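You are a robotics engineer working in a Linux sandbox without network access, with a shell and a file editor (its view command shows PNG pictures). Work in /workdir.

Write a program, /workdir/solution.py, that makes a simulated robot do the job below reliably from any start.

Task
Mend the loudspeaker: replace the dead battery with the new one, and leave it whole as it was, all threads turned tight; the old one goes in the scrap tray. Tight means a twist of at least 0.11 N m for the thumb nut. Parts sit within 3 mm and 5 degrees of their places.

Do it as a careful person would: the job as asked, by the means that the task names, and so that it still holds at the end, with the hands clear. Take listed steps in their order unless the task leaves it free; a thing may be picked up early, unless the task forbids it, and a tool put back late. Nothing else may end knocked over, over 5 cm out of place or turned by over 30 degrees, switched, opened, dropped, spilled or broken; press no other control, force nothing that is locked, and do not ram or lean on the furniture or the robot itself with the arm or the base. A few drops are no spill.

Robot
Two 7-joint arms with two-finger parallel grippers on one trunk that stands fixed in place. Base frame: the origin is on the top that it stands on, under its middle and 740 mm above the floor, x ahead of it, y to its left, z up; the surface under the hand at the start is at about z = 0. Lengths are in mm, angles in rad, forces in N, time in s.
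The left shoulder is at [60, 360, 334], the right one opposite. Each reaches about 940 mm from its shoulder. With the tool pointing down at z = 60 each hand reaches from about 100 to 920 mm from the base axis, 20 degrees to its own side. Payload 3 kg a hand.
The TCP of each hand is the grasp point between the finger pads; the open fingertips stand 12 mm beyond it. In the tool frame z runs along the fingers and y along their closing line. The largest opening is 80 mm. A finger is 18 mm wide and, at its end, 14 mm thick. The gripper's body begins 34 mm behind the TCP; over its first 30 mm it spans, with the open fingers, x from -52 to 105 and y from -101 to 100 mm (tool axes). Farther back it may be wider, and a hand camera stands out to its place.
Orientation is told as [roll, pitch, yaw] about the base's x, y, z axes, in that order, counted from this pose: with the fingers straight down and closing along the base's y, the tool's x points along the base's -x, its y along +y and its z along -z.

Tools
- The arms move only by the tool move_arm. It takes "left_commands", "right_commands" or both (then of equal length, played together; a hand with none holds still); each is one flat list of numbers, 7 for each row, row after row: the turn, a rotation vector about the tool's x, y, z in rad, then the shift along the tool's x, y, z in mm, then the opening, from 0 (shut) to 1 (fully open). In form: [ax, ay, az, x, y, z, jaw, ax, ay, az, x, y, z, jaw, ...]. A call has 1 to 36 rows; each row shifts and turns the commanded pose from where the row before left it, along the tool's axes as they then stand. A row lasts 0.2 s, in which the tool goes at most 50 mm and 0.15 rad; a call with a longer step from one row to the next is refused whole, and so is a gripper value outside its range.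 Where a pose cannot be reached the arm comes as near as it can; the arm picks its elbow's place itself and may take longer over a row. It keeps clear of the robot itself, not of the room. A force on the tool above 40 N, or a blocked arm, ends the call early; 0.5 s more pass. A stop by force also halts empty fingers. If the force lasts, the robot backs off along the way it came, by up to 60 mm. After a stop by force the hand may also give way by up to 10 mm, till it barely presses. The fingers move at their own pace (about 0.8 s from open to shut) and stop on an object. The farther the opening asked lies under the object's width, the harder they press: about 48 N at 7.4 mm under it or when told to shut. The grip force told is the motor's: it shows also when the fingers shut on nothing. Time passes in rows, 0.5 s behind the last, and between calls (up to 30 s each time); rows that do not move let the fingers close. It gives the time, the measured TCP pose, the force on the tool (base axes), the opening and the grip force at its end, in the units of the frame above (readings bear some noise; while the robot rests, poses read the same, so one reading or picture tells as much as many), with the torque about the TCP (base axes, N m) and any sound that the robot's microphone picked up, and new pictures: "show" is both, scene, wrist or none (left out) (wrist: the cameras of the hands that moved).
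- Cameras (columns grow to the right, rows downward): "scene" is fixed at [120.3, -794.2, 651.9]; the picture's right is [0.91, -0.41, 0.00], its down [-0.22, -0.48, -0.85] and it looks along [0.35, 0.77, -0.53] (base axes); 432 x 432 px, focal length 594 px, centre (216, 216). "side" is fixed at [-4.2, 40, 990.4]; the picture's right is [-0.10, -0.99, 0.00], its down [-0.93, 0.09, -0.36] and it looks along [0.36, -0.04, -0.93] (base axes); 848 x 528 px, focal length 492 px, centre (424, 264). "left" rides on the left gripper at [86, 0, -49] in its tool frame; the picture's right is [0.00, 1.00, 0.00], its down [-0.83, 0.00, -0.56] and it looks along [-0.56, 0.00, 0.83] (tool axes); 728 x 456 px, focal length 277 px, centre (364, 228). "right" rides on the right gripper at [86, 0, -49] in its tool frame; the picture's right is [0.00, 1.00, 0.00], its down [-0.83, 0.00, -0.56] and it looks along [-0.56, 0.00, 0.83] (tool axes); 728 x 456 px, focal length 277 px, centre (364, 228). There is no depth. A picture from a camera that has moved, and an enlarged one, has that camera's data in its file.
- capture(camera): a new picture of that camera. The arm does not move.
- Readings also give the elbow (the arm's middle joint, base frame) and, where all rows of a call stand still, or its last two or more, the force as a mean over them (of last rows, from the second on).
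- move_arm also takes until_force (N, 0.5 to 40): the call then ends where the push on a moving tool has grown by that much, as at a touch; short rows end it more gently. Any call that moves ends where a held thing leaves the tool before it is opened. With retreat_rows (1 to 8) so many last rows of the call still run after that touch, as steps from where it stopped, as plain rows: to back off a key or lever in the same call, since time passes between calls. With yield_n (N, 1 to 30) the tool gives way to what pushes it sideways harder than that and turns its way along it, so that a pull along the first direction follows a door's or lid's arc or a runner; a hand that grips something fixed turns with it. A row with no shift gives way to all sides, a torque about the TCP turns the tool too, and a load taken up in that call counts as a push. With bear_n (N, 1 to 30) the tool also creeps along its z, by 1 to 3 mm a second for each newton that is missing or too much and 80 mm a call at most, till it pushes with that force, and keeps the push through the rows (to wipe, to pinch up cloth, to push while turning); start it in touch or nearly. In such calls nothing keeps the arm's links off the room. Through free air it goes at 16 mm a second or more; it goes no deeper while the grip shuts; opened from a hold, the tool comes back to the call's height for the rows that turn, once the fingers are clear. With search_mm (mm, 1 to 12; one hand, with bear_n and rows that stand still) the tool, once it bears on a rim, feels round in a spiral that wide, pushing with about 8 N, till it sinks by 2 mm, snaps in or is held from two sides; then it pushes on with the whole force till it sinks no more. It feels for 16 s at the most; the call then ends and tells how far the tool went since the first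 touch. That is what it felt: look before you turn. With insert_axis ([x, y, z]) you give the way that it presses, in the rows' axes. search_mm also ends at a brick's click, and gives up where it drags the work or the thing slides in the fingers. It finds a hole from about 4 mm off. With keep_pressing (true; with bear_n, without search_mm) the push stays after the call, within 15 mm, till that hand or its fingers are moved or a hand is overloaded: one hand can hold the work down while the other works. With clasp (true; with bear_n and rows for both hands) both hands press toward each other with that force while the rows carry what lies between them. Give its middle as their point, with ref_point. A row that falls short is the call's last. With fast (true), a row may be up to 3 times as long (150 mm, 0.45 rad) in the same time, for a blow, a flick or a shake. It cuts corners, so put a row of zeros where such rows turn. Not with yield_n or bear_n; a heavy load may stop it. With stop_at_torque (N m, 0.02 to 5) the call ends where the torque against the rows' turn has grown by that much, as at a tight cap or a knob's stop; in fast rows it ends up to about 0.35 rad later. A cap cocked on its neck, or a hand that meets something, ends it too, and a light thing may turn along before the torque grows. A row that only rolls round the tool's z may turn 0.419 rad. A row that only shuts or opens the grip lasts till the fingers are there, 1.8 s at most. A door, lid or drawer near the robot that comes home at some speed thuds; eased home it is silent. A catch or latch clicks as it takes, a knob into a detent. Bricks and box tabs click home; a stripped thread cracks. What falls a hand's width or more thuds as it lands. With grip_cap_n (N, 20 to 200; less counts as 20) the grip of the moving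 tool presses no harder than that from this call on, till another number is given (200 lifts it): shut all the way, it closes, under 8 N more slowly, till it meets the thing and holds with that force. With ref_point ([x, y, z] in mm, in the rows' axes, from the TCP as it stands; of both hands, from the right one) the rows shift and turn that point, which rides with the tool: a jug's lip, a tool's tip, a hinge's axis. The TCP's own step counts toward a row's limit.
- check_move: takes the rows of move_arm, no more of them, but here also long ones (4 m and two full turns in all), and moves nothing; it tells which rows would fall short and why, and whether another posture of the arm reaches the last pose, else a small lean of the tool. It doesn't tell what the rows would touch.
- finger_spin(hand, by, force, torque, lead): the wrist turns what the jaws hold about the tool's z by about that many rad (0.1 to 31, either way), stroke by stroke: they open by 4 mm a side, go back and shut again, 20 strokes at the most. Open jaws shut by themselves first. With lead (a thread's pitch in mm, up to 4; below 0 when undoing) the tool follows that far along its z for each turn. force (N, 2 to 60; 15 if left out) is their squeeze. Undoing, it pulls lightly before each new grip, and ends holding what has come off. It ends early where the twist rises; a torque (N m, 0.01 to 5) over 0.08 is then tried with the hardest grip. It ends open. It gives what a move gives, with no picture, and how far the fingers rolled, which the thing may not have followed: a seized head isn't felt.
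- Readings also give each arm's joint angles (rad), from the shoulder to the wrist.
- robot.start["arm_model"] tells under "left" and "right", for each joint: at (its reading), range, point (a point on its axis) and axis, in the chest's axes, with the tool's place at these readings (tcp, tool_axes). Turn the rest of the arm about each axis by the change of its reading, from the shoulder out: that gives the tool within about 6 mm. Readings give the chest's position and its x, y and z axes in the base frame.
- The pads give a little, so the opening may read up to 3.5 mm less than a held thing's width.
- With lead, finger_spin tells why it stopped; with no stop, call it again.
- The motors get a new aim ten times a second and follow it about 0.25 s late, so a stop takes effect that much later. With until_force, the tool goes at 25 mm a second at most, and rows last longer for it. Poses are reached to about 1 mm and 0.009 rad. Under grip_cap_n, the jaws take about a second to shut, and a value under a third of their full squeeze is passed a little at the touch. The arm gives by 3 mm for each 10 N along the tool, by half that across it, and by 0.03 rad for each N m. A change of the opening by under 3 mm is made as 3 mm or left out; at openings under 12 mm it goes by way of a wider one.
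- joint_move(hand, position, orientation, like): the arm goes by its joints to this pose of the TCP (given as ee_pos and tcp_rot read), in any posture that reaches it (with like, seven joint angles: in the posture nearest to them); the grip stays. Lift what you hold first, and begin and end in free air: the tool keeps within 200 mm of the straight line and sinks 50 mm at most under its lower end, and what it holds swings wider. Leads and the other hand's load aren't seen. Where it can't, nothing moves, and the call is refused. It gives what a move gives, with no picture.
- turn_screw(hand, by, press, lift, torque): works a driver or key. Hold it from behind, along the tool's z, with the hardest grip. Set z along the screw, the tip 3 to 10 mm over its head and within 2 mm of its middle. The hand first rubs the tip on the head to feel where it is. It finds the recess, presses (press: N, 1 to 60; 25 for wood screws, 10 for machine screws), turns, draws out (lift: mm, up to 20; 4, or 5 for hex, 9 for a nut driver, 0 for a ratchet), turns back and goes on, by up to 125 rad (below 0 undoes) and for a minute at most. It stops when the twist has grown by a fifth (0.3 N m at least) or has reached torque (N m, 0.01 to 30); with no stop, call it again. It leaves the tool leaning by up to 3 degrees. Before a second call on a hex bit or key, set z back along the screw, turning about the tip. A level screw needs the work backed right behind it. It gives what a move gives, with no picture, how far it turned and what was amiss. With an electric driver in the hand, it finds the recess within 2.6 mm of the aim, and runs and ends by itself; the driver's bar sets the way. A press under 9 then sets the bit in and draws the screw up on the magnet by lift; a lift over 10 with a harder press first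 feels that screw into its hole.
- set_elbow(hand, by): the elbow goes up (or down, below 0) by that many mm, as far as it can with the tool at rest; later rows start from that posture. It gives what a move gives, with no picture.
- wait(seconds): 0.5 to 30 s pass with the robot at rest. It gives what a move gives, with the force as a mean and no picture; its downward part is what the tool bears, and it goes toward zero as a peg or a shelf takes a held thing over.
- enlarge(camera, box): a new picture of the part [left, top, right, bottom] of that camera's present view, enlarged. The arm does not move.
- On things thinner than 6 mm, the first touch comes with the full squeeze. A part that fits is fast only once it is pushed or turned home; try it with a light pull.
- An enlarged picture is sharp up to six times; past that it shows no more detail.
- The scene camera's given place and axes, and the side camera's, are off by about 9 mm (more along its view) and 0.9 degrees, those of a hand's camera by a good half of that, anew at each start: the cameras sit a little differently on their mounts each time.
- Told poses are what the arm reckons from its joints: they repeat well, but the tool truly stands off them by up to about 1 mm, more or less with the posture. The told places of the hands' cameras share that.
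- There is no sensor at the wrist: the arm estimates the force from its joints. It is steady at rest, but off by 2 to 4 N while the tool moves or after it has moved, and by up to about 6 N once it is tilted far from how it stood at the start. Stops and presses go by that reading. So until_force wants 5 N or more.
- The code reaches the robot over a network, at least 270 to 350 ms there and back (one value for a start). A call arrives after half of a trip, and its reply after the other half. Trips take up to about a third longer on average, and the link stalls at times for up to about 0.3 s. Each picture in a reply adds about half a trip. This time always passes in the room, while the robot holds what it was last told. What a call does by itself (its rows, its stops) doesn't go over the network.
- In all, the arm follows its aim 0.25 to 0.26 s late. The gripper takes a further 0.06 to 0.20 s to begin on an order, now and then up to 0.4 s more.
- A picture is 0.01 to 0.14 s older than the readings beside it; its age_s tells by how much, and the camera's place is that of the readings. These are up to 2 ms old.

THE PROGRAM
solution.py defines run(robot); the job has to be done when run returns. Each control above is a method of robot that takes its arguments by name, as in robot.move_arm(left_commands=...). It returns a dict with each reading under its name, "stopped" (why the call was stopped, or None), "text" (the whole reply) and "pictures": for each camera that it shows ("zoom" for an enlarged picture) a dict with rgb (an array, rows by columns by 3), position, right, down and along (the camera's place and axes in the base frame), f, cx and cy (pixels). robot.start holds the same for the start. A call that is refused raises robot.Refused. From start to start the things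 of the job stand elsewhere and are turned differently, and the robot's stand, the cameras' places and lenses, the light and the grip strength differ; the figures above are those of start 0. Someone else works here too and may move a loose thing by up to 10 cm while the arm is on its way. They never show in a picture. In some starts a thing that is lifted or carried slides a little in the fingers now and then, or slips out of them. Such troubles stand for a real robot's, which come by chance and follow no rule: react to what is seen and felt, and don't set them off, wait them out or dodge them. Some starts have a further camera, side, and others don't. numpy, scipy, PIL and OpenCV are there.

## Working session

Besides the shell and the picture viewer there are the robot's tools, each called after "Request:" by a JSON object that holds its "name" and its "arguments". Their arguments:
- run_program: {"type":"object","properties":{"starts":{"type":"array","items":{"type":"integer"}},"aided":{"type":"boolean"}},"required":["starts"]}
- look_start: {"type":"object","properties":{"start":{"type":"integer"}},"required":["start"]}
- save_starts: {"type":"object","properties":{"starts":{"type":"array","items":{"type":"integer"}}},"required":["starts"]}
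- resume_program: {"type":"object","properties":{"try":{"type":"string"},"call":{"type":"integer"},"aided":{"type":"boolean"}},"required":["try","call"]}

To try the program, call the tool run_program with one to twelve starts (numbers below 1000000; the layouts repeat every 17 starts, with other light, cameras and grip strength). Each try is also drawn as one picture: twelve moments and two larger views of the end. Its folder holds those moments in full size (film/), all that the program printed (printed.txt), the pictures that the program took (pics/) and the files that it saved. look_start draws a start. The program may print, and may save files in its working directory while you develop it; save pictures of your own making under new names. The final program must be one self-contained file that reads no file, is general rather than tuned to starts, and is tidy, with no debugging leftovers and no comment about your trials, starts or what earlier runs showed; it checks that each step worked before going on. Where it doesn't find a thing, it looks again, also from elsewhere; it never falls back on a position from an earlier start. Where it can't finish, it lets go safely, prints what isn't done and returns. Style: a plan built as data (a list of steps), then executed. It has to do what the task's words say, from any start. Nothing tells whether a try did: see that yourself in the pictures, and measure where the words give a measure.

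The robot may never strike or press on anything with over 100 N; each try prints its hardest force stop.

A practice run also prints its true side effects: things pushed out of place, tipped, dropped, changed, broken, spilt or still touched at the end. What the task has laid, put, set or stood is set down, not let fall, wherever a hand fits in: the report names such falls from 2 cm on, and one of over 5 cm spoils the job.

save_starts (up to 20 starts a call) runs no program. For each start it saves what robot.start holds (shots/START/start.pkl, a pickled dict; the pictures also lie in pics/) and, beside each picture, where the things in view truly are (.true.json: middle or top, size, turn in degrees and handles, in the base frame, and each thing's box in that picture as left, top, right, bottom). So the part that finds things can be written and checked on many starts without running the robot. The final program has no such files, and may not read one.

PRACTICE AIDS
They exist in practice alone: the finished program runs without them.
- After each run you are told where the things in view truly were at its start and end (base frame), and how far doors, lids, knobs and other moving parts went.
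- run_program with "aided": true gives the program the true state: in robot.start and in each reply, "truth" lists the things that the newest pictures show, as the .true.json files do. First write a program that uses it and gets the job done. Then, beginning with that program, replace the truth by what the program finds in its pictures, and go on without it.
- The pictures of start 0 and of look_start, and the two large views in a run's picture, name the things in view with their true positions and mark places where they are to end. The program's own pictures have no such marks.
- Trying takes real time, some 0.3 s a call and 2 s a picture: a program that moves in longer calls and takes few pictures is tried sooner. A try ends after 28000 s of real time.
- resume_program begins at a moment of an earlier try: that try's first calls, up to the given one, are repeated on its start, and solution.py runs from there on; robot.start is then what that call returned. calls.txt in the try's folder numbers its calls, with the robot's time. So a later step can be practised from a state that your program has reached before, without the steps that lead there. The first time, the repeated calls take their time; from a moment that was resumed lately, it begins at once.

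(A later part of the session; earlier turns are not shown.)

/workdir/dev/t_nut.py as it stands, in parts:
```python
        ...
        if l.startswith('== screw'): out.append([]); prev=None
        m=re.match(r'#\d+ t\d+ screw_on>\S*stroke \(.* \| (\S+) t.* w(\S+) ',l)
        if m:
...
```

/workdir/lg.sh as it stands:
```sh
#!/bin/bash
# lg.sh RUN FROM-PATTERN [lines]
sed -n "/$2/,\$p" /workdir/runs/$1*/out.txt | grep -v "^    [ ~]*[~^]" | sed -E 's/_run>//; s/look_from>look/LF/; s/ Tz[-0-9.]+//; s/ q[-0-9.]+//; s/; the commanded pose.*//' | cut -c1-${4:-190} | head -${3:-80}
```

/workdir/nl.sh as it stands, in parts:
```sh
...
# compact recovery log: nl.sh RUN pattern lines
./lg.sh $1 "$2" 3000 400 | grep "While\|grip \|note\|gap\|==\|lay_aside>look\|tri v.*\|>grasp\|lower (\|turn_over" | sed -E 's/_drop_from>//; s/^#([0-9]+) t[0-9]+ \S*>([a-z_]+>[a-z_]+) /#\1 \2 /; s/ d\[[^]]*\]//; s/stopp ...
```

Request:
{"name": "run_program", "arguments": {"starts": [85,86,87,88,89,90,91,92,93,95,97,100], "aided": true}}

```text
start 85: the program ran to its end; ended at 1147 s after 302 calls; force stops 0; side effects: none; picture: runs/059_start85/film.png
truly, at the start (base frame, mm): new battery middle [201.0, -104.0, 5.0], turned -62.0 degrees; grille cover middle [318.0, 30.0, 40.0], turned -90.0 degrees; scrap tray top [366.0, -155.0, 4.0], turned -103.0 degrees; power bank sleeve middle [468.0, -425.0, 41.0], turned -90.0 degrees; upper cell spacer middle [403.0, -490.0, 12.0], turned -90.0 degrees; leaflet middle [586.0, -17.0, 133.0], turned -95.0 degrees; round cell middle [258.0, -380.0, 36.0], turned -90.0 degrees; lower cell spacer middle [338.0, -490.0, 7.0], turned -90.0 degrees; round cell middle [258.0, -414.0, 36.0], turned -90.0 degrees;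 scrap tray middle [366.0, -155.0, 12.0], turned 77.0 degrees; round cell middle [258.0, -448.0, 36.0], turned -90.0 degrees; round cell middle [258.0, -482.0, 36.0], turned -90.0 degrees; usb module middle [408.0, -605.0, 6.0], turned -90.0 degrees; leaflet middle [637.0, -690.0, 133.0], turned -90.0 degrees
truly, at the end (base frame, mm): new battery middle [318.0, 29.0, 23.0], turned -90.0 degrees; grille cover middle [318.0, 30.0, 40.0], turned -90.0 degrees; dead battery middle [368.0, -155.0, 9.0], turned -163.0 degrees; scrap tray top [366.0, -155.0, 4.0], turned -103.0 degrees; speaker back shell middle [318.0, 30.0, 28.0], turned -90.0 degrees; scrap tray middle [366.0, -155.0, 12.0], turned 77.0 degrees; leaflet middle [586.0, -17.0, 133.0], turned -95.0 degrees
While trying to take off the cover: the cover slipped out of the fingers.
While DROPPING left nut (329.4 109.8 73.4 | -105.0 t0.2)
While trying to unscrew the left nut: the left nut slipped out of the fingers.
While trying to put in the new battery: a pose was out of reach.
While trying to put in the new battery: a pose was out of reach.
While DROPPING new battery (317.5 30.3 71.3 | -89.9 t0.0)
While trying to put in the new battery: the new battery slipped out of the fingers.
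While trying to put in the new battery: the new battery slipped out of the fingers.
While DROPPING new battery (301.0 176.3 70.6 | -116.7 t0.1)
While trying to put in the new battery: the new battery slipped out of the fingers.
The loudspeaker is mended. cpu 115

start 86: the program ran to its end; ended at 916 s after 236 calls; force stops 0; side effects: none; picture: runs/059_start86/film.png
truly, at the start (base frame, mm): new battery middle [153.0, 117.0, 5.0], turned -145.0 degrees; grille cover middle [268.0, 80.0, 40.0], turned -90.0 degrees; scrap tray top [216.0, -171.0, 4.0], turned 133.0 degrees; leaflet middle [509.0, 50.0, 133.0], turned -84.0 degrees; power bank sleeve middle [418.0, -375.0, 41.0], turned -90.0 degrees
truly, at the end (base frame, mm): new battery middle [267.0, 81.0, 23.0], turned -90.0 degrees; grille cover middle [268.0, 80.0, 40.0], turned -90.0 degrees; dead battery middle [217.0, -169.0, 9.0], turned -137.0 degrees; scrap tray top [216.0, -171.0, 4.0], turned 133.0 degrees; leaflet middle [509.0, 50.0, 133.0], turned -84.0 degrees; speaker back shell middle [268.0, 80.0, 28.0], turned -90.0 degrees; scrap tray middle [216.0, -171.0, 12.0], turned -47.0 degrees
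While DROPPING driver plate (298.0 24.2 91.0 | -127.1 t0.2)
While trying to take out the driver plate: the driver plate slipped out of the fingers.
While DROPPING driver plate (324.1 -28.2 54.5 | -150.7 t0.9)
While trying to take out the driver plate: the driver plate slipped out of the fingers.
The loudspeaker is mended. cpu 89

start 87: the program ran to its end; ended at 1192 s after 308 calls; force stops 0; side effects: none; picture: runs/059_start87/film.png
truly, at the start (base frame, mm): new battery middle [222.0, -42.0, 5.0], turned -56.0 degrees; grille cover middle [318.0, 80.0, 40.0], turned -90.0 degrees; scrap tray top [383.0, -162.0, 4.0], turned 73.0 degrees; leaflet middle [613.0, 176.0, 133.0], turned -96.0 degrees; power bank sleeve middle [468.0, -375.0, 41.0], turned -90.0 degrees; speaker back shell middle [318.0, 80.0, 28.0], turned -90.0 degrees; upper cell spacer middle [403.0, -440.0, 12.0], turned -90.0 degrees; scrap tray middle [383.0, -162.0, 12.0], turned -107.0 degrees; leaflet middle [637.0, -640.0, 133.0], turned -90.0 degrees; lower cell spacer middle [338.0, -440.0, 7.0], turned -90.0 degrees; round cell middle [258.0, -330.0, 36.0], turned -90.0 degrees; round cell middle [258.0, -364.0, 36.0], turned -90.0 degrees; round cell middle [258.0, -398.0, 36.0], turned -90.0 degrees; round cell middle [258.0, -432.0, 36.0], turned -90.0 degrees
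truly, at the end (base frame, mm): new battery middle [318.0, 80.0, 23.0], turned -90.0 degrees; grille cover middle [318.0, 80.0, 40.0], turned -89.0 degrees; dead battery middle [387.0, -162.0, 9.0], turned -78.0 degrees; scrap tray top [383.0, -162.0, 4.0], turned 73.0 degrees; speaker back shell middle [318.0, 80.0, 28.0], turned -90.0 degrees; scrap tray middle [383.0, -162.0, 12.0], turned -107.0 degrees; leaflet middle [613.0, 176.0, 133.0], turned -96.0 degrees
While DROPPING right nut (328.7 43.3 73.3 | -90.0 t0.2)
While trying to unscrew the right nut: the right nut slipped out of the fingers.
While DROPPING left nut (311.7 160.6 73.1 | -89.5 t0.1)
While trying to unscrew the left nut: the left nut slipped out of the fingers.
While DROPPING driver plate (318.7 102.6 73.0 | -89.3 t0.1)
While trying to take out the driver plate: the driver plate slipped out of the fingers.
While trying to screw the left nut tight: the left nut did not go into its place.
The loudspeaker is mended. cpu 132

start 88: the program ran to its end; ended at 1014 s after 269 calls; force stops 0; side effects: none; picture: runs/059_start88/film.png
truly, at the start (base frame, mm): new battery middle [352.0, -41.0, 5.0], turned -27.0 degrees; grille cover middle [318.0, 130.0, 40.0], turned -90.0 degrees; scrap tray top [373.0, -181.0, 4.0], turned 103.0 degrees; leaflet middle [583.0, 198.0, 133.0], turned -93.0 degrees; power bank sleeve middle [468.0, -325.0, 41.0], turned -90.0 degrees; speaker back shell middle [318.0, 130.0, 28.0], turned -90.0 degrees; scrap tray middle [373.0, -181.0, 12.0], turned -77.0 degrees; upper cell spacer middle [403.0, -390.0, 12.0], turned -90.0 degrees; leaflet middle [637.0, -590.0, 133.0], turned -90.0 degrees; lower cell spacer middle [338.0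, -390.0, 7.0], turned -90.0 degrees; round cell middle [258.0, -280.0, 36.0], turned -90.0 degrees
truly, at the end (base frame, mm): new battery middle [318.0, 130.0, 23.0], turned -91.0 degrees; amplifier board middle [318.0, 130.0, 33.0], turned -91.0 degrees; driver plate middle [318.0, 130.0, 39.0], turned -91.0 degrees; thumb nut middle [173.0, 54.0, 5.0], turned 32.0 degrees; thumb nut middle [318.0, 72.0, 51.0], turned -137.0 degrees; grille cover middle [107.0, 189.0, 21.0], turned -107.0 degrees; dead battery middle [375.0, -185.0, 9.0], turned 163.0 degrees; scrap tray top [373.0, -181.0, 4.0], turned 103.0 degrees; speaker back shell middle [318.0, 130.0, 28.0], turned -90.0 degrees; scrap tray middle [373.0, -181.0, 12.0], turned -77.0 degrees; round cell middle [258.0, -348.0, 36.0], turned -90.0 degrees; leaflet middle [583.0, 198.0, 133.0], turned -93.0 degrees; power bank sleeve middle [468.0, -325.0, 41.0], turned -90.0 degrees; lower cell spacer middle [338.0, -390.0, 7.0], turned -90.0 degrees
While DROPPING left nut (275.9 74.0 73.3 | -135.3 t0.1)
While trying to unscrew the left nut: the left nut slipped out of the fingers.
While DROPPING new battery (353.0 -41.3 70.9 | -27.7 t0.1)
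While trying to put in the new battery: the new battery slipped out of the fingers.
While trying to screw the left nut tight: a pose was out of reach.
While trying to screw the left nut tight: the left nut did not go into its place.
While trying to screw the left nut tight: the fingers missed the left nut.
While trying to screw the left nut tight: it found no way there; nothing moved.
While trying to screw the left nut tight: it found no way there; nothing moved.
While trying to screw the left nut tight: it found no way there; nothing moved.
While trying to screw the left nut tight: it found no way there; nothing moved.
While trying to screw the left nut tight: it found no way there; nothing moved. cpu 117

start 89: the program ran to its end; ended at 1112 s after 279 calls; force stops 0; side effects: none; picture: runs/059_start89/film.png
truly, at the start (base frame, mm): new battery middle [405.0, -39.0, 5.0], turned -126.0 degrees; grille cover middle [318.0, 130.0, 40.0], turned -90.0 degrees; scrap tray top [258.0, -100.0, 4.0], turned 55.0 degrees; leaflet middle [576.0, 37.0, 133.0], turned -83.0 degrees; power bank sleeve middle [468.0, -325.0, 41.0], turned -90.0 degrees; upper cell spacer middle [403.0, -390.0, 12.0], turned -90.0 degrees; speaker back shell middle [318.0, 130.0, 28.0], turned -90.0 degrees; lower cell spacer middle [338.0, -390.0, 7.0], turned -90.0 degrees; round cell middle [258.0, -280.0, 36.0], turned -90.0 degrees; leaflet middle [637.0, -590.0, 133.0], turned -90.0 degrees
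truly, at the end (base frame, mm): new battery middle [318.0, 129.0, 23.0], turned -90.0 degrees; grille cover middle [318.0, 130.0, 40.0], turned -90.0 degrees; dead battery middle [261.0, -101.0, 9.0], turned -95.0 degrees; scrap tray top [258.0, -100.0, 4.0], turned 55.0 degrees; leaflet middle [576.0, 37.0, 133.0], turned -83.0 degrees; speaker back shell middle [318.0, 130.0, 28.0], turned -90.0 degrees; scrap tray middle [258.0, -100.0, 12.0], turned -125.0 degrees
While DROPPING right nut (308.3 191.9 73.4 | -89.7 t0.0)
While trying to unscrew the right nut: the right nut slipped out of the fingers.
While DROPPING driver plate (359.1 -57.5 73.0 | -89.8 t0.1)
While trying to take out the driver plate: the driver plate slipped out of the fingers.
While trying to take out the driver plate: the driver plate slipped out of the fingers.
While trying to put back the board: the fingers met something on their way to the board.
While DROPPING driver plate (294.6 349.4 67.9 | -90.0 t0.2)
While trying to put back the driver plate: the driver plate slipped out of the fingers.
While trying to put back the driver plate: the driver plate slipped out of the fingers.
The loudspeaker is mended. cpu 148

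start 90: the program ran to its end; ended at 930 s after 235 calls; force stops 0; side effects: none; picture: runs/059_start90/film.png
truly, at the start (base frame, mm): new battery middle [151.0, 48.0, 5.0], turned 158.0 degrees; grille cover middle [318.0, 230.0, 40.0], turned -90.0 degrees; scrap tray top [264.0, -38.0, 4.0], turned 177.0 degrees; power bank sleeve middle [468.0, -225.0, 41.0], turned -90.0 degrees; leaflet middle [561.0, 302.0, 133.0], turned -95.0 degrees; scrap tray middle [264.0, -38.0, 12.0], turned -3.0 degrees; speaker back shell middle [318.0, 230.0, 28.0], turned -90.0 degrees; upper cell spacer middle [403.0, -290.0, 12.0], turned -90.0 degrees; lower cell spacer middle [338.0, -290.0, 7.0], turned -90.0 degrees
truly, at the end (base frame, mm): new battery middle [318.0, 230.0, 23.0], turned -90.0 degrees; grille cover middle [318.0, 230.0, 40.0], turned -90.0 degrees; dead battery middle [265.0, -39.0, 9.0], turned -123.0 degrees; scrap tray top [264.0, -38.0, 4.0], turned 177.0 degrees; speaker back shell middle [318.0, 230.0, 28.0], turned -90.0 degrees; leaflet middle [561.0, 302.0, 133.0], turned -95.0 degrees; scrap tray middle [264.0, -38.0, 12.0], turned -3.0 degrees
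While DROPPING driver plate (365.1 150.6 151.0 | -89.0 t0.1)
While trying to take out the driver plate: the driver plate slipped out of the fingers.
While DROPPING driver plate (490.0 -25.0 205.0 | -179.3 t0.0)
While trying to take out the driver plate: the driver plate slipped out of the fingers.
While DROPPING dead battery (265.7 -38.4 73.9 | -123.1 t0.0)
While trying to put the dead battery in the scrap tray: the dead battery slipped out of the fingers.
The loudspeaker is mended. cpu 110

start 91: the program ran to its end; ended at 988 s after 261 calls; force stops 0; side effects: none; picture: runs/059_start91/film.png
truly, at the start (base frame, mm): new battery middle [353.0, 155.0, 5.0], turned 175.0 degrees; grille cover middle [268.0, 130.0, 40.0], turned -90.0 degrees; scrap tray top [258.0, -97.0, 4.0], turned -104.0 degrees; leaflet middle [535.0, 141.0, 133.0], turned -93.0 degrees; power bank sleeve middle [418.0, -325.0, 41.0], turned -90.0 degrees
truly, at the end (base frame, mm): new battery middle [268.0, 130.0, 23.0], turned -90.0 degrees; grille cover middle [268.0, 130.0, 40.0], turned -89.0 degrees; dead battery middle [259.0, -95.0, 9.0], turned -104.0 degrees; scrap tray top [258.0, -97.0, 4.0], turned -104.0 degrees; speaker back shell middle [268.0, 130.0, 28.0], turned -90.0 degrees; scrap tray middle [258.0, -97.0, 12.0], turned 76.0 degrees; leaflet middle [535.0, 141.0, 133.0], turned -93.0 degrees
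While DROPPING left nut (347.6 -62.3 85.1 | -172.6 t0.0)
While trying to unscrew the left nut: the left nut slipped out of the fingers.
While DROPPING driver plate (389.0 -94.6 145.0 | -89.2 t0.0)
While trying to take out the driver plate: the driver plate slipped out of the fingers.
While DROPPING new battery (268.1 129.6 70.9 | -89.8 t0.0)
While trying to put in the new battery: the new battery slipped out of the fingers.
The loudspeaker is mended. cpu 100

start 92: the program ran to its end; ended at 1127 s after 279 calls; force stops 0; side effects: none; picture: runs/059_start92/film.png
truly, at the start (base frame, mm): new battery middle [355.0, 6.0, 5.0], turned 64.0 degrees; grille cover middle [268.0, 80.0, 40.0], turned -90.0 degrees; scrap tray top [324.0, -130.0, 4.0], turned -107.0 degrees; leaflet middle [514.0, 119.0, 133.0], turned -93.0 degrees; power bank sleeve middle [418.0, -375.0, 41.0], turned -90.0 degrees; scrap tray middle [324.0, -130.0, 12.0], turned 73.0 degrees; speaker back shell middle [268.0, 80.0, 28.0], turned -90.0 degrees; round cell middle [208.0, -330.0, 36.0], turned -90.0 degrees; round cell middle [208.0, -364.0, 36.0], turned -90.0 degrees
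truly, at the end (base frame, mm): new battery middle [268.0, 79.0, 23.0], turned -90.0 degrees; grille cover middle [268.0, 80.0, 40.0], turned -90.0 degrees; dead battery middle [324.0, -128.0, 9.0], turned -106.0 degrees; scrap tray top [324.0, -130.0, 4.0], turned -107.0 degrees; speaker back shell middle [268.0, 80.0, 28.0], turned -90.0 degrees; scrap tray middle [324.0, -130.0, 12.0], turned 73.0 degrees; leaflet middle [514.0, 119.0, 133.0], turned -93.0 degrees
While DROPPING cover (270.8 103.5 91.0 | -90.3 t0.2)
While trying to take off the cover: the cover slipped out of the fingers.
While DROPPING dead battery (324.9 -128.0 73.9 | -106.7 t0.0)
While trying to put the dead battery in the scrap tray: the dead battery slipped out of the fingers.
While DROPPING new battery (382.0 -138.6 169.0 | 25.7 t0.2)
While trying to put in the new battery: the new battery slipped out of the fingers.
While trying to put in the new battery: the fingers missed the new battery.
The loudspeaker is mended. cpu 130

start 93: the program ran to its end; ended at 1913 s after 466 calls; force stops 0; side effects: none; picture: runs/059_start93/film.png
truly, at the start (base frame, mm): new battery middle [226.0, 200.0, 5.0], turned 66.0 degrees; grille cover middle [318.0, 30.0, 40.0], turned -90.0 degrees; scrap tray top [381.0, -281.0, 4.0], turned 93.0 degrees; power bank sleeve middle [468.0, -425.0, 41.0], turned -90.0 degrees; leaflet middle [523.0, 59.0, 133.0], turned -88.0 degrees; scrap tray middle [381.0, -281.0, 12.0], turned -87.0 degrees; upper cell spacer middle [403.0, -490.0, 12.0], turned -90.0 degrees; round cell middle [258.0, -380.0, 36.0], turned -90.0 degrees; lower cell spacer middle [338.0, -490.0, 7.0], turned -90.0 degrees; round cell middle [258.0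, -414.0, 36.0], turned -90.0 degrees; round cell middle [258.0, -448.0, 36.0], turned -90.0 degrees; speaker back shell middle [318.0, 30.0, 28.0], turned -90.0 degrees; round cell middle [258.0, -482.0, 36.0], turned -90.0 degrees; leaflet middle [637.0, -690.0, 133.0], turned -90.0 degrees
truly, at the end (base frame, mm): new battery middle [319.0, 30.0, 23.0], turned -90.0 degrees; amplifier board middle [319.0, 29.0, 33.0], turned -90.0 degrees; driver plate middle [319.0, 29.0, 39.0], turned -90.0 degrees; thumb nut middle [270.0, 167.0, 5.0], turned 41.0 degrees; thumb nut middle [318.0, -28.0, 51.0], turned -54.0 degrees; grille cover middle [205.0, 36.0, 21.0], turned -90.0 degrees; dead battery middle [381.0, -282.0, 9.0], turned -87.0 degrees; scrap tray top [381.0, -281.0, 4.0], turned 93.0 degrees; speaker back shell middle [318.0, 30.0, 28.0], turned -90.0 degrees; leaflet middle [523.0, 59.0, 133.0], turned -88.0 degrees
While DROPPING left nut (321.9 -45.6 73.4 | -68.0 t0.1)
While trying to screw the left nut tight: the left nut slipped out of the fingers.
While DROPPING left nut (378.6 -33.9 127.7 | 4.9 t0.2)
While trying to screw the left nut tight: the left nut slipped out of the fingers.
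While trying to screw the left nut tight: the left nut does not get tight.
While trying to screw the left nut tight: the left nut does not get tight.
While trying to screw the left nut tight: the left nut did not go into its place.
While DROPPING left nut (265.3 173.7 60.6 | -1.1 t50.9)
While trying to screw the left nut tight: the left nut slipped out of the fingers.
While trying to screw the left nut tight: the left nut did not go into its place.
While trying to screw the left nut tight: the left nut slipped out of the fingers.
Not done: screw the left nut tight; clip the cover on; check the speaker and stand back. cpu 151

start 95: the program ran to its end; ended at 949 s after 253 calls; force stops 0; side effects: none; picture: runs/059_start95/film.png
truly, at the start (base frame, mm): new battery middle [425.0, 267.0, 5.0], turned -113.0 degrees; grille cover middle [318.0, 230.0, 40.0], turned -90.0 degrees; scrap tray top [400.0, -23.0, 4.0], turned -170.0 degrees; leaflet middle [601.0, 309.0, 133.0], turned -92.0 degrees; scrap tray middle [400.0, -23.0, 12.0], turned 10.0 degrees; speaker back shell middle [318.0, 230.0, 28.0], turned -90.0 degrees; power bank sleeve middle [468.0, -225.0, 41.0], turned -90.0 degrees
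truly, at the end (base frame, mm): new battery middle [317.0, 230.0, 23.0], turned -90.0 degrees; grille cover middle [318.0, 230.0, 40.0], turned -90.0 degrees; dead battery middle [400.0, -21.0, 9.0], turned -79.0 degrees; scrap tray top [400.0, -23.0, 4.0], turned -170.0 degrees; speaker back shell middle [318.0, 230.0, 28.0], turned -90.0 degrees; scrap tray middle [400.0, -23.0, 12.0], turned 10.0 degrees; leaflet middle [601.0, 309.0, 133.0], turned -92.0 degrees
While DROPPING cover (318.2 229.0 91.0 | -90.2 t0.3)
While trying to take off the cover: the cover slipped out of the fingers.
While DROPPING right nut (393.0 115.1 73.3 | -172.6 t0.0)
While trying to unscrew the right nut: the right nut slipped out of the fingers.
While DROPPING left nut (302.4 182.9 73.5 | -127.2 t0.1)
While trying to unscrew the left nut: the left nut slipped out of the fingers.
The loudspeaker is mended. cpu 81

start 97: the program ran to its end; ended at 885 s after 230 calls; force stops 0; side effects: none; picture: runs/059_start97/film.png
truly, at the start (base frame, mm): new battery middle [181.0, 147.0, 5.0], turned -159.0 degrees; grille cover middle [318.0, 180.0, 40.0], turned -90.0 degrees; scrap tray top [273.0, -95.0, 4.0], turned -172.0 degrees; leaflet middle [512.0, 181.0, 133.0], turned -98.0 degrees; power bank sleeve middle [468.0, -275.0, 41.0], turned -90.0 degrees; scrap tray middle [273.0, -95.0, 12.0], turned 8.0 degrees; upper cell spacer middle [403.0, -340.0, 12.0], turned -90.0 degrees; speaker back shell middle [318.0, 180.0, 28.0], turned -90.0 degrees; round cell middle [258.0, -230.0, 36.0], turned -90.0 degrees
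truly, at the end (base frame, mm): new battery middle [318.0, 179.0, 23.0], turned -90.0 degrees; grille cover middle [318.0, 180.0, 40.0], turned -90.0 degrees; dead battery middle [275.0, -96.0, 9.0], turned -51.0 degrees; scrap tray top [273.0, -95.0, 4.0], turned -172.0 degrees; leaflet middle [512.0, 181.0, 133.0], turned -98.0 degrees; speaker back shell middle [318.0, 180.0, 28.0], turned -90.0 degrees; scrap tray middle [273.0, -95.0, 12.0], turned 8.0 degrees
While DROPPING dead battery (274.3 -95.4 74.1 | -51.7 t0.0)
While trying to put the dead battery in the scrap tray: the dead battery slipped out of the fingers.
While DROPPING right nut (241.0 72.3 73.4 | -43.2 t0.1)
While trying to screw the right nut tight: the right nut slipped out of the fingers.
The loudspeaker is mended. cpu 71

start 100: the program ran to its end; ended at 892 s after 233 calls; force stops 0; side effects: none; picture: runs/059_start100/film.png
truly, at the start (base frame, mm): new battery middle [242.0, 40.0, 5.0], turned -98.0 degrees; grille cover middle [318.0, 130.0, 40.0], turned -90.0 degrees; scrap tray top [217.0, -89.0, 4.0], turned 121.0 degrees; leaflet middle [536.0, 142.0, 133.0], turned -80.0 degrees; power bank sleeve middle [468.0, -325.0, 41.0], turned -90.0 degrees; speaker back shell middle [318.0, 130.0, 28.0], turned -90.0 degrees; upper cell spacer middle [403.0, -390.0, 12.0], turned -90.0 degrees
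truly, at the end (base frame, mm): new battery middle [317.0, 130.0, 23.0], turned -90.0 degrees; grille cover middle [318.0, 130.0, 40.0], turned -90.0 degrees; dead battery middle [219.0, -87.0, 9.0], turned -89.0 degrees; scrap tray top [217.0, -89.0, 4.0], turned 121.0 degrees; leaflet middle [536.0, 142.0, 133.0], turned -80.0 degrees; speaker back shell middle [318.0, 130.0, 28.0], turned -90.0 degrees; scrap tray middle [217.0, -89.0, 12.0], turned -59.0 degrees
While DROPPING cover (355.0 -85.0 91.0 | -90.2 t0.0)
While trying to take off the cover: the cover slipped out of the fingers.
While DROPPING left nut (190.0 65.0 73.6 | -179.8 t0.0)
While trying to unscrew the left nut: the left nut slipped out of the fingers.
While DROPPING driver plate (190.0 140.0 73.0 | 0.5 t0.0)
While trying to take out the driver plate: the driver plate slipped out of the fingers.
The loudspeaker is mended. cpu 89
```

```bash
cd /workdir; ./lg.sh 059_start88 "== screw the left" 75 230 | sed -E 's/_drop_from>//; s/screw_on>//; s/bring>//'
```

```text
== screw the left nut tight
#198 t752 survey>look_down>LF (337.9 34.9 359.2 | 90.4 t17.2) d[-0.2, 0.3, -0.8] F[-0.5, 1.0, -1.1] w80.0
#199 t754 survey>look_down>untwist>swing (338.2 35.3 359.1 | 90.4 t17.2) d[0.1, 0.6, -0.7] F[-0.5, 1.4, -0.4] w80.0
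     spot v89 scrap tray (374.5 -184.2 0.0 | 103.0 t0.0)
     spot v89 cover (132.2 178.0 -0.0 | -111.6 t0.0)
#200 t757 inspect_speaker>LF (317.6 130.5 111.7 | 89.8 t0.1) d[-0.5, -0.1, -0.1] F[-0.3, 1.7, 0.2] w80.0
     fit v90 driver plate (318.1 130.6 30.8 | -90.3 t0.0) -> (317.7 130.3 30.8 | -90.8 t0.0) a0.94
     grip 20 0 False c30.0
#201 t761 fetch>inspect>shove>LF (196.0 137.5 74.1 | 50.9 t0.1) d[-0.2, -0.0, -0.3] F[0.0, 1.6, -0.8] w0.0
#202 t765 fetch>inspect>shove (196.0 137.2 14.4 | 50.9 t0.1) d[-0.2, -0.3, -0.0] F[-0.1, 0.8, -0.9] w0.0
#203 t767 fetch>inspect>shove (161.1 165.1 14.2 | 50.9 t0.1) d[-0.1, -0.8, -0.2] F[1.6, 1.3, -0.6] w0.0
#204 t768 fetch>inspect>shove (164.6 162.8 14.4 | 50.9 t0.0) d[-0.5, 0.1, -0.0] F[0.8, 1.3, -1.1] w0.0
#205 t773 fetch>inspect>shove>locate>look_down>LF (299.4 147.9 320.0 | 89.7 t17.2) d[-0.6, -0.5, 0.0] F[0.3, 1.5, -0.3] w80.0
#206 t776 fetch>inspect>shove>locate>look_down>LF (270.4 238.6 319.4 | 89.7 t17.2) d[0.4, 0.2, -0.6] F[-0.9, 2.0, -0.6] w80.0
#207 t779 fetch>inspect>shove>locate>look_down>LF (350.2 58.3 320.6 | 89.8 t17.2) d[0.2, -0.1, 0.6] F[-1.0, 2.9, -1.0] w80.0
     tri v92 left nut ['(144.6 180.2 3.7 | -5.6 t4.8) a0.74'] TRUE [([144.0, 179.0, 5.0], 123.0, 180, [0.0, 10.0]), ([318.0, 72.0, 51.0], -136.0, 0, [47.0, 56.0])]
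#208 t788 fetch>inspect>shove>locate>look_round>LF (187.9 180.6 83.2 | 0.1 t28.7) d[0.2, 0.4, 0.5] F[-0.2, 1.4, -3.1] w80.0
#209 t790 fetch>inspect>shove>locate>look_round>LF (187.9 180.6 83.2 | 0.1 t28.7) d[0.2, 0.4, 0.5] F[-0.2, 1.3, -3.2] w80.0
#210 t793 fetch>inspect>shove>locate>look_round>LF (226.3 180.3 152.9 | 0.0 t28.6) d[0.2, 0.1, 0.0] F[-1.2, 1.5, -1.4] w80.0
     tri v95 left nut ['(143.5 179.1 7.7 | 152.2 t7.4) a0.94'] TRUE [([144.0, 179.0, 5.0], 123.0, 180, [0.0, 10.0])]
     fit v95 left nut (143.2 178.5 3.0 | 152.2 t7.4) -> (143.2 178.9 2.7 | 144.2 t5.5) a0.95 TRUE [144.0, 179.0] 123.0 180 z0.0
     fit v95 left nut (143.2 178.5 3.0 | -27.8 t7.4) -> (143.2 178.8 2.5 | -32.0 t6.1) a0.94 TRUE [144.0, 179.0] 123.0 180 z0.0
     fit v95 left nut (143.8 179.6 12.4 | 154.2 t172.6) -> (143.7 179.4 12.2 | 108.3 t176.3) a0.95 TRUE [144.0, 179.0] 123.0 180 z0.0
     fit v95 left nut (143.8 179.6 12.4 | -25.8 t172.6) -> (143.7 179.4 12.2 | -61.6 t176.0) a0.94 TRUE [144.0, 179.0] 123.0 180 z0.0
     note left nut (143.2 178.8 2.5 | 132.0 t6.1)
     grip 0 0 True c146.5
#211 t800 fetch>inspect>LF (144.9 179.2 103.6 | -48.0 t6.0) d[0.6, -0.7, 26.9] F[-0.6, 0.7, 0.0] w80.0 right hand out of reach, approached as far as the arm can: row 13 (row 13: the arm would meet the rob
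While trying to screw the left nut tight: a pose was out of reach.
#212 t806 survey>look_down>LF (337.1 35.3 360.2 | 90.0 t17.4) d[-0.6, 1.0, 0.2] F[-0.1, 1.1, -0.4] w80.0
     spot v98 scrap tray (373.9 -184.8 0.0 | 103.1 t0.0)
     spot v98 cover (107.6 190.7 0.0 | -107.2 t0.0)
#213 t810 inspect_speaker>LF (318.0 130.6 111.3 | 89.2 t0.2) d[0.3, 0.3, -0.5] F[0.1, 1.3, -0.5] w80.0
     fit v99 driver plate (317.7 130.3 30.8 | -90.8 t0.0) -> (317.5 130.6 30.8 | -90.7 t0.0) a0.94 TRUE [318.0, 130.0] -90.0 0 z31.0
     grip 2 0 True c116.5
     grip 2 0 True c116.5
#214 t814 fetch>inspect>LF (144.7 179.4 76.3 | -18.1 t6.3) d[0.4, -0.5, -0.4] F[0.7, 0.8, -0.7] w80.0
     fit v100 left nut (143.2 178.8 2.5 | 132.0 t6.1) -> (140.5 180.2 2.5 | 132.0 t6.1) a0.00
#215 t820 fetch>inspect>find>locate>look_down>LF (299.3 147.6 320.3 | 90.1 t17.3) d[-0.7, 0.8, 0.3] F[-1.5, 3.0, -0.6] w80.0
#216 t822 fetch>inspect>find>locate>look_down>LF (269.8 237.3 319.7 | 90.1 t17.3) d[-0.2, 0.5, -0.3] F[-1.2, 2.0, -2.1] w80.0
#217 t825 fetch>inspect>find>locate>look_down>LF (349.4 57.7 320.4 | 90.1 t17.3) d[-0.6, 0.9, 0.4] F[0.2, 1.7, -1.6] w80.0
     tri v101 left nut ['(144.6 180.5 5.4 | 11.0 t2.0) a0.81'] TRUE [([144.0, 179.0, 5.0], 123.0, 180, [0.0, 10.0]), ([318.0, 72.0, 51.0], -136.0, 0, [47.0, 56.0])]
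#218 t834 fetch>inspect>find>locate>look_round>LF (188.1 180.6 84.5 | 0.2 t28.5) d[0.4, 0.1, 0.1] F[-0.9, 1.3, -3.1] w80.0
#219 t837 fetch>inspect>find>locate>look_round>LF (188.0 180.6 84.6 | 0.2 t28.5) d[0.3, 0.1, 0.2] F[-0.8, 1.2, -3.1] w80.0
#220 t840 fetch>inspect>find>locate>look_round>LF (226.2 180.7 154.5 | 0.2 t28.5) d[0.1, 0.2, -0.1] F[-1.8, 2.6, -2.6] w80.0
     tri v104 left nut ['(143.3 179.2 6.9 | 3.1 t6.1) a0.99'] TRUE [([144.0, 179.0, 5.0], 123.0, 180, [0.0, 10.0])]
     fit v104 left nut (142.9 179.1 2.2 | 3.1 t6.1) -> (142.8 179.2 1.7 | 4.5 t6.6) a0.92 TRUE [144.0, 179.0] 123.0 180 z0.0
     fit v104 left nut (142.9 179.1 2.2 | -176.9 t6.1) -> (142.9 179.1 1.5 | -166.5 t5.8) a0.95 TRUE [144.0, 179.0] 123.0 180 z0.0
     fit v104 left nut (143.8 179.4 11.6 | -146.1 t173.9) -> (143.8 179.3 10.7 | 178.6 t176.2) a0.96 TRUE [144.0, 179.0] 123.0 180 z0.0
     fit v104 left nut (143.8 179.4 11.6 | 33.9 t173.9) -> (143.8 179.3 10.9 | 22.3 t176.4) a0.96 TRUE [144.0, 179.0] 123.0 180 z0.0
     note left nut (142.9 179.1 1.5 | 104.7 t5.8)
     grip 7 0 True c116.6
#221 t850 fetch>inspect>LF (144.4 179.6 75.9 | 164.7 t5.6) d[0.1, 0.1, 0.2] F[-0.2, 1.9, -1.2] w80.0
     fit v107 left nut (142.9 179.1 1.5 | 104.7 t5.8) -> (144.8 178.5 1.5 | 104.4 t5.8) a0.53 TRUE [144.0, 179.0] 123.0 180 z0.0
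     grip 7 0 True c115.6
     grip 7 0 True c116.6
     grip 7 0 True c116.6
#222 t852 fetch>set_right>inspect>LF (146.3 178.9 75.4 | 164.2 t5.6) d[0.1, 0.1, -0.3] F[0.0, 2.1, -1.7] w80.0
     fit v108 left nut (144.8 178.5 1.5 | 104.4 t5.8) -> (144.8 178.4 1.5 | 104.4 t5.8) a0.52 TRUE [144.0, 179.0] 123.0 180 z0.0
     grip 7 0 True c115.6
#223 t857 fetch>set_right>grasp (146.8 179.0 14.8 | 164.2 t5.6) d[0.6, 0.3, -0.9] F[-0.9, 2.2, 0.7] w27.6
#224 t858 fetch>set_right>grasp>look (146.6 179.0 15.0 | 164.2 t5.6) d[0.4, 0.3, -0.7] F[-0.9, 2.4, 1.3] w16.4
     fit v109 left nut (144.8 178.4 1.5 | 104.4 t5.8) -> (146.0 178.5 1.5 | 103.7 t5.8) a0.27 TRUE [144.0, 179.0] 125.0 178 z0.0
     fit v109 left nut (144.8 178.4 1.5 | 104.4 t5.8) -> (144.9 178.7 0.7 | 104.3 t5.7) a0.29 TRUE [144.0, 179.0] 125.0 178 z0.0
#225 t864 fetch>set_right>lay_aside>touch_down>lower>LF (234.9 4.6 68.4 | 59.1 t0.3) d[-0.3, 0.1, -0.2] F[1.4, 1.5, -0.4] w16.4
     fit v110 left nut (235.1 4.8 54.0 | -0.8 t0.2) -> (235.3 5.0 53.7 | -0.8 t0.3) a0.77 TRUE [236.0, 6.0] 20.0 175 z52.0
     fit v110 left nut (235.1 4.8 54.0 | -0.8 t0.2) -> (235.1 4.8 54.0 | -0.8 t0.2) a0.64 TRUE [236.0, 6.0] 20.0 175 z52.0
#226 t869 fetch>set_right>lay_aside>touch_down>lower (235.2 4.1 15.7 | 59.1 t0.3) d[0.0, -0.4, 7.1] F[-0.8, 0.1, 1.1] w16.4 stopped in row 20: TOUCH
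#227 t871 fetch>set_right>lay_aside>touch_down>lower (235.2 4.1 15.2 | 59.1 t0.5) d[0.0, -0.4, 6.6] F[-1.1, -0.2, 1.0] w16.4 stopped in row 4: TOUCH
#228 t872 fetch>set_right>lay_aside>touch_down>lower>look (235.2 4.1 15.3 | 59.1 t0.5) d[0.0, -0.4, 0.1] F[-0.5, 0.2, -0.4] w16.4
     fit v111 left nut (235.4 4.3 0.9 | -0.7 t0.3) -> (235.5 4.3 0.8 | -0.7 t0.3) a0.80 TRUE [236.0, 5.0] 21.0 177 z0.0
     fit v111 left nut (235.4 4.3 0.9 | -0.7 t0.3) -> (235.4 4.3 0.9 | -0.7 t0.3) a0.75 TRUE [236.0, 5.0] 21.0 177 z0.0
     gap 1.7
#229 t873 fetch>set_right>lay_aside>let_go (235.2 4.2 15.3 | 59.1 t0.5) d[0.0, -0.3, 0.0] F[-0.6, 0.3, -0.1] w26.4
#230 t875 fetch>set_right>lay_aside>look (235.2 4.1 75.4 | 59.1 t0.5) d[0.0, -0.4, 0.1] F[-2.1, 0.8, -1.2] w26.4
     fit v112 left nut (235.0 5.0 0.0 | -0.7 t0.0) -> (235.8 5.0 0.0 | 0.2 t0.0) a1.00
```

```bash
cd /workdir; grep "spot.*cover\|note\|^==" runs/059_start88/out.txt | uniq | cut -c1-90 | head -40; ./lg.sh 059_start88 "^#230 " 400 260 | grep -v "   fit v" | sed -E 's/_drop_from>//; s/screw_on>//; s/bring>//; s/ d\[[^]]*\]//' | tail -n 32
```

```text
== lift the hands clear
== find the speaker and map the bench
== take off the cover
== unscrew the right nut
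     spot v12 cover (206.1 126.5 -0.0 | -90.5 t0.0)
== unscrew the left nut
     spot v19 cover (206.0 127.1 -0.0 | -90.4 t0.0)
     spot v24 cover (206.0 127.0 0.0 | -90.5 t0.0)
     note left nut (248.5 54.8 0.0 | 129.7 t0.0)
     note left nut (166.3 161.3 -0.3 | 50.8 t1.3)
== take out the driver plate
     spot v39 cover (131.9 177.9 -0.0 | -111.6 t0.0)
== take out the board
     spot v44 cover (131.9 178.4 -0.0 | -111.6 t0.0)
== put the dead battery in the scrap tray
     spot v49 cover (132.3 177.3 -0.0 | -111.7 t0.0)
== put in the new battery
     spot v55 cover (131.7 177.9 -0.0 | -111.6 t0.0)
     spot v60 cover (132.0 177.6 -0.0 | -111.7 t0.0)
     note new battery (352.5 -32.3 0.0 | -30.9 t0.0)
== put back the board
     spot v72 cover (131.7 177.8 -0.0 | -111.7 t0.0)
== put back the driver plate
     spot v78 cover (131.4 178.5 -0.0 | -111.7 t0.0)
== screw the right nut tight
     spot v84 cover (131.7 177.9 -0.0 | -111.8 t0.0)
== screw the left nut tight
     spot v89 cover (132.2 178.0 -0.0 | -111.6 t0.0)
     note left nut (143.2 178.8 2.5 | 132.0 t6.1)
     spot v98 cover (107.6 190.7 0.0 | -107.2 t0.0)
     note left nut (142.9 179.1 1.5 | 104.7 t5.8)
     note left nut (234.7 4.3 9.5 | 0.0 t180.0)
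     spot v124 cover (107.0 191.1 0.0 | -107.2 t0.0)
     note left nut (234.7 4.5 9.5 | 0.0 t180.0)
     spot v124 cover (107.0 191.1 0.0 | -107.2 t0.0)
#247 t954 recover>locate>look_down>LF (299.5 -27.2 320.0 | 90.1 t17.5) F[-1.1, 0.3, -0.9] w79.7
#248 t957 recover>locate>look_down>LF (270.2 62.5 320.1 | 90.1 t17.5) F[-0.2, 0.3, -1.2] w79.7
#249 t960 recover>locate>look_down>LF (350.4 -118.0 320.9 | 90.1 t17.5) F[-0.3, 0.3, -0.6] w79.7
#250 t962 recover>locate>look_down>untwist>swing (350.3 -117.9 320.5 | 90.0 t17.4) F[0.0, 0.8, -1.1] w79.7
     tri v125 left nut ['(234.5 4.7 4.4 | 1.1 t0.9) a0.81', '(395.8 -317.0 37.0 | 3.4 t77.6) a0.50', '(318.4 -141.8 14.4 | 86.4 t90.6) a0.42'] TRUE []
#251 t971 recover>locate>look_round>LF (234.6 4.0 94.9 | 90.2 t0.4) F[-0.4, 0.6, 0.6] w79.7
#252 t976 recover>locate>look_round>LF (234.1 4.4 94.7 | -150.0 t0.0) F[-0.5, -0.1, -0.4] w79.7
#253 t984 recover>locate>look_round>LF (234.8 4.4 94.4 | -29.8 t0.4) F[0.1, 0.4, -1.6] w79.7
     tri v128 left nut ['(234.7 4.5 4.2 | -4.3 t0.7) a1.00'] TRUE []
     note left nut (234.7 4.5 9.5 | 0.0 t180.0)
     grip 35 2 True c0.5
     grip 35 2 True c0.5
#254 t992 recover>set_right>inspect>LF (232.2 4.1 76.9 | -10.0 t23.8) F[-0.6, 2.4, 0.9] w79.7
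     grip 35 2 True c-0.5
#255 t997 recover>set_right>grasp (231.8 4.5 16.8 | -8.7 t23.8) F[-1.1, 2.7, 1.9] w27.0
#256 t998 recover>set_right>grasp>look (231.8 4.6 16.4 | -8.7 t23.8) F[-1.3, 2.7, 1.9] w0.0
#257 t1000 recover>set_right>grasp (231.7 4.6 16.4 | -8.7 t23.8) F[-1.2, 2.6, 1.8] w27.9
While trying to screw the left nut tight: the fingers missed the left nut.
#258 t1003 survey>look_down>LF (234.5 6.0 132.3 | -6.8 t23.3) F[-0.2, 1.8, -0.4] w79.7 right hand out of reach, approached as far as the arm can: row 8 (row 8: joint 1 at its end (1 is at the shoulder); short by 14.0 mm and 
While trying to screw the left nut tight: it found no way there; nothing moved.
#259 t1005 survey>look_down>LF (235.1 6.9 133.2 | -5.8 t22.9) F[0.2, 2.1, 0.3] w79.7 right hand out of reach, approached as far as the arm can: row 3 (row 3: joint 1 at its end (1 is at the shoulder); short by 16.0 mm and 0.
While trying to screw the left nut tight: it found no way there; nothing moved.
#260 t1007 survey>look_down>LF (237.6 8.2 134.5 | -4.9 t22.5) F[-0.5, 0.8, 0.2] w79.7 right hand out of reach, approached as far as the arm can: row 3 (row 3: joint 1 at its end (1 is at the shoulder); short by 18.0 mm and 0.
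While trying to screw the left nut tight: it found no way there; nothing moved.
#261 t1009 survey>look_down>LF (238.9 8.8 135.1 | -4.1 t22.2) F[0.8, 1.4, 1.0] w79.7 right hand out of reach, approached as far as the arm can: row 3 (row 3: joint 1 at its end (1 is at the shoulder); short by 18.0 mm and 0.1
While trying to screw the left nut tight: it found no way there; nothing moved.
#262 t1011 survey>look_down>LF (239.8 9.8 136.7 | -3.3 t21.9) F[-0.1, 1.3, -1.1] w79.7 right hand out of reach, approached as far as the arm can: row 3 (row 3: joint 1 at its end (1 is at the shoulder); short by 17.0 mm and 0
While trying to screw the left nut tight: it found no way there; nothing moved.
#263 t1012 withdraw>let_go (239.9 9.7 136.6 | -3.3 t21.9) F[0.0, 1.2, -1.0] w79.7
#264 t1013 withdraw><lambda>>go (241.1 10.3 136.7 | -3.3 t21.9) F[0.2, 1.3, -0.5] w79.7 right hand out of reach, approached as far as the arm can: row 1 (row 1: joint 1 at its end (1 is at the shoulder); short by 32.0 mm and 0.0 rad)
Not done: screw the left nut tight; clip the cover on; check the speaker and stand back.
```

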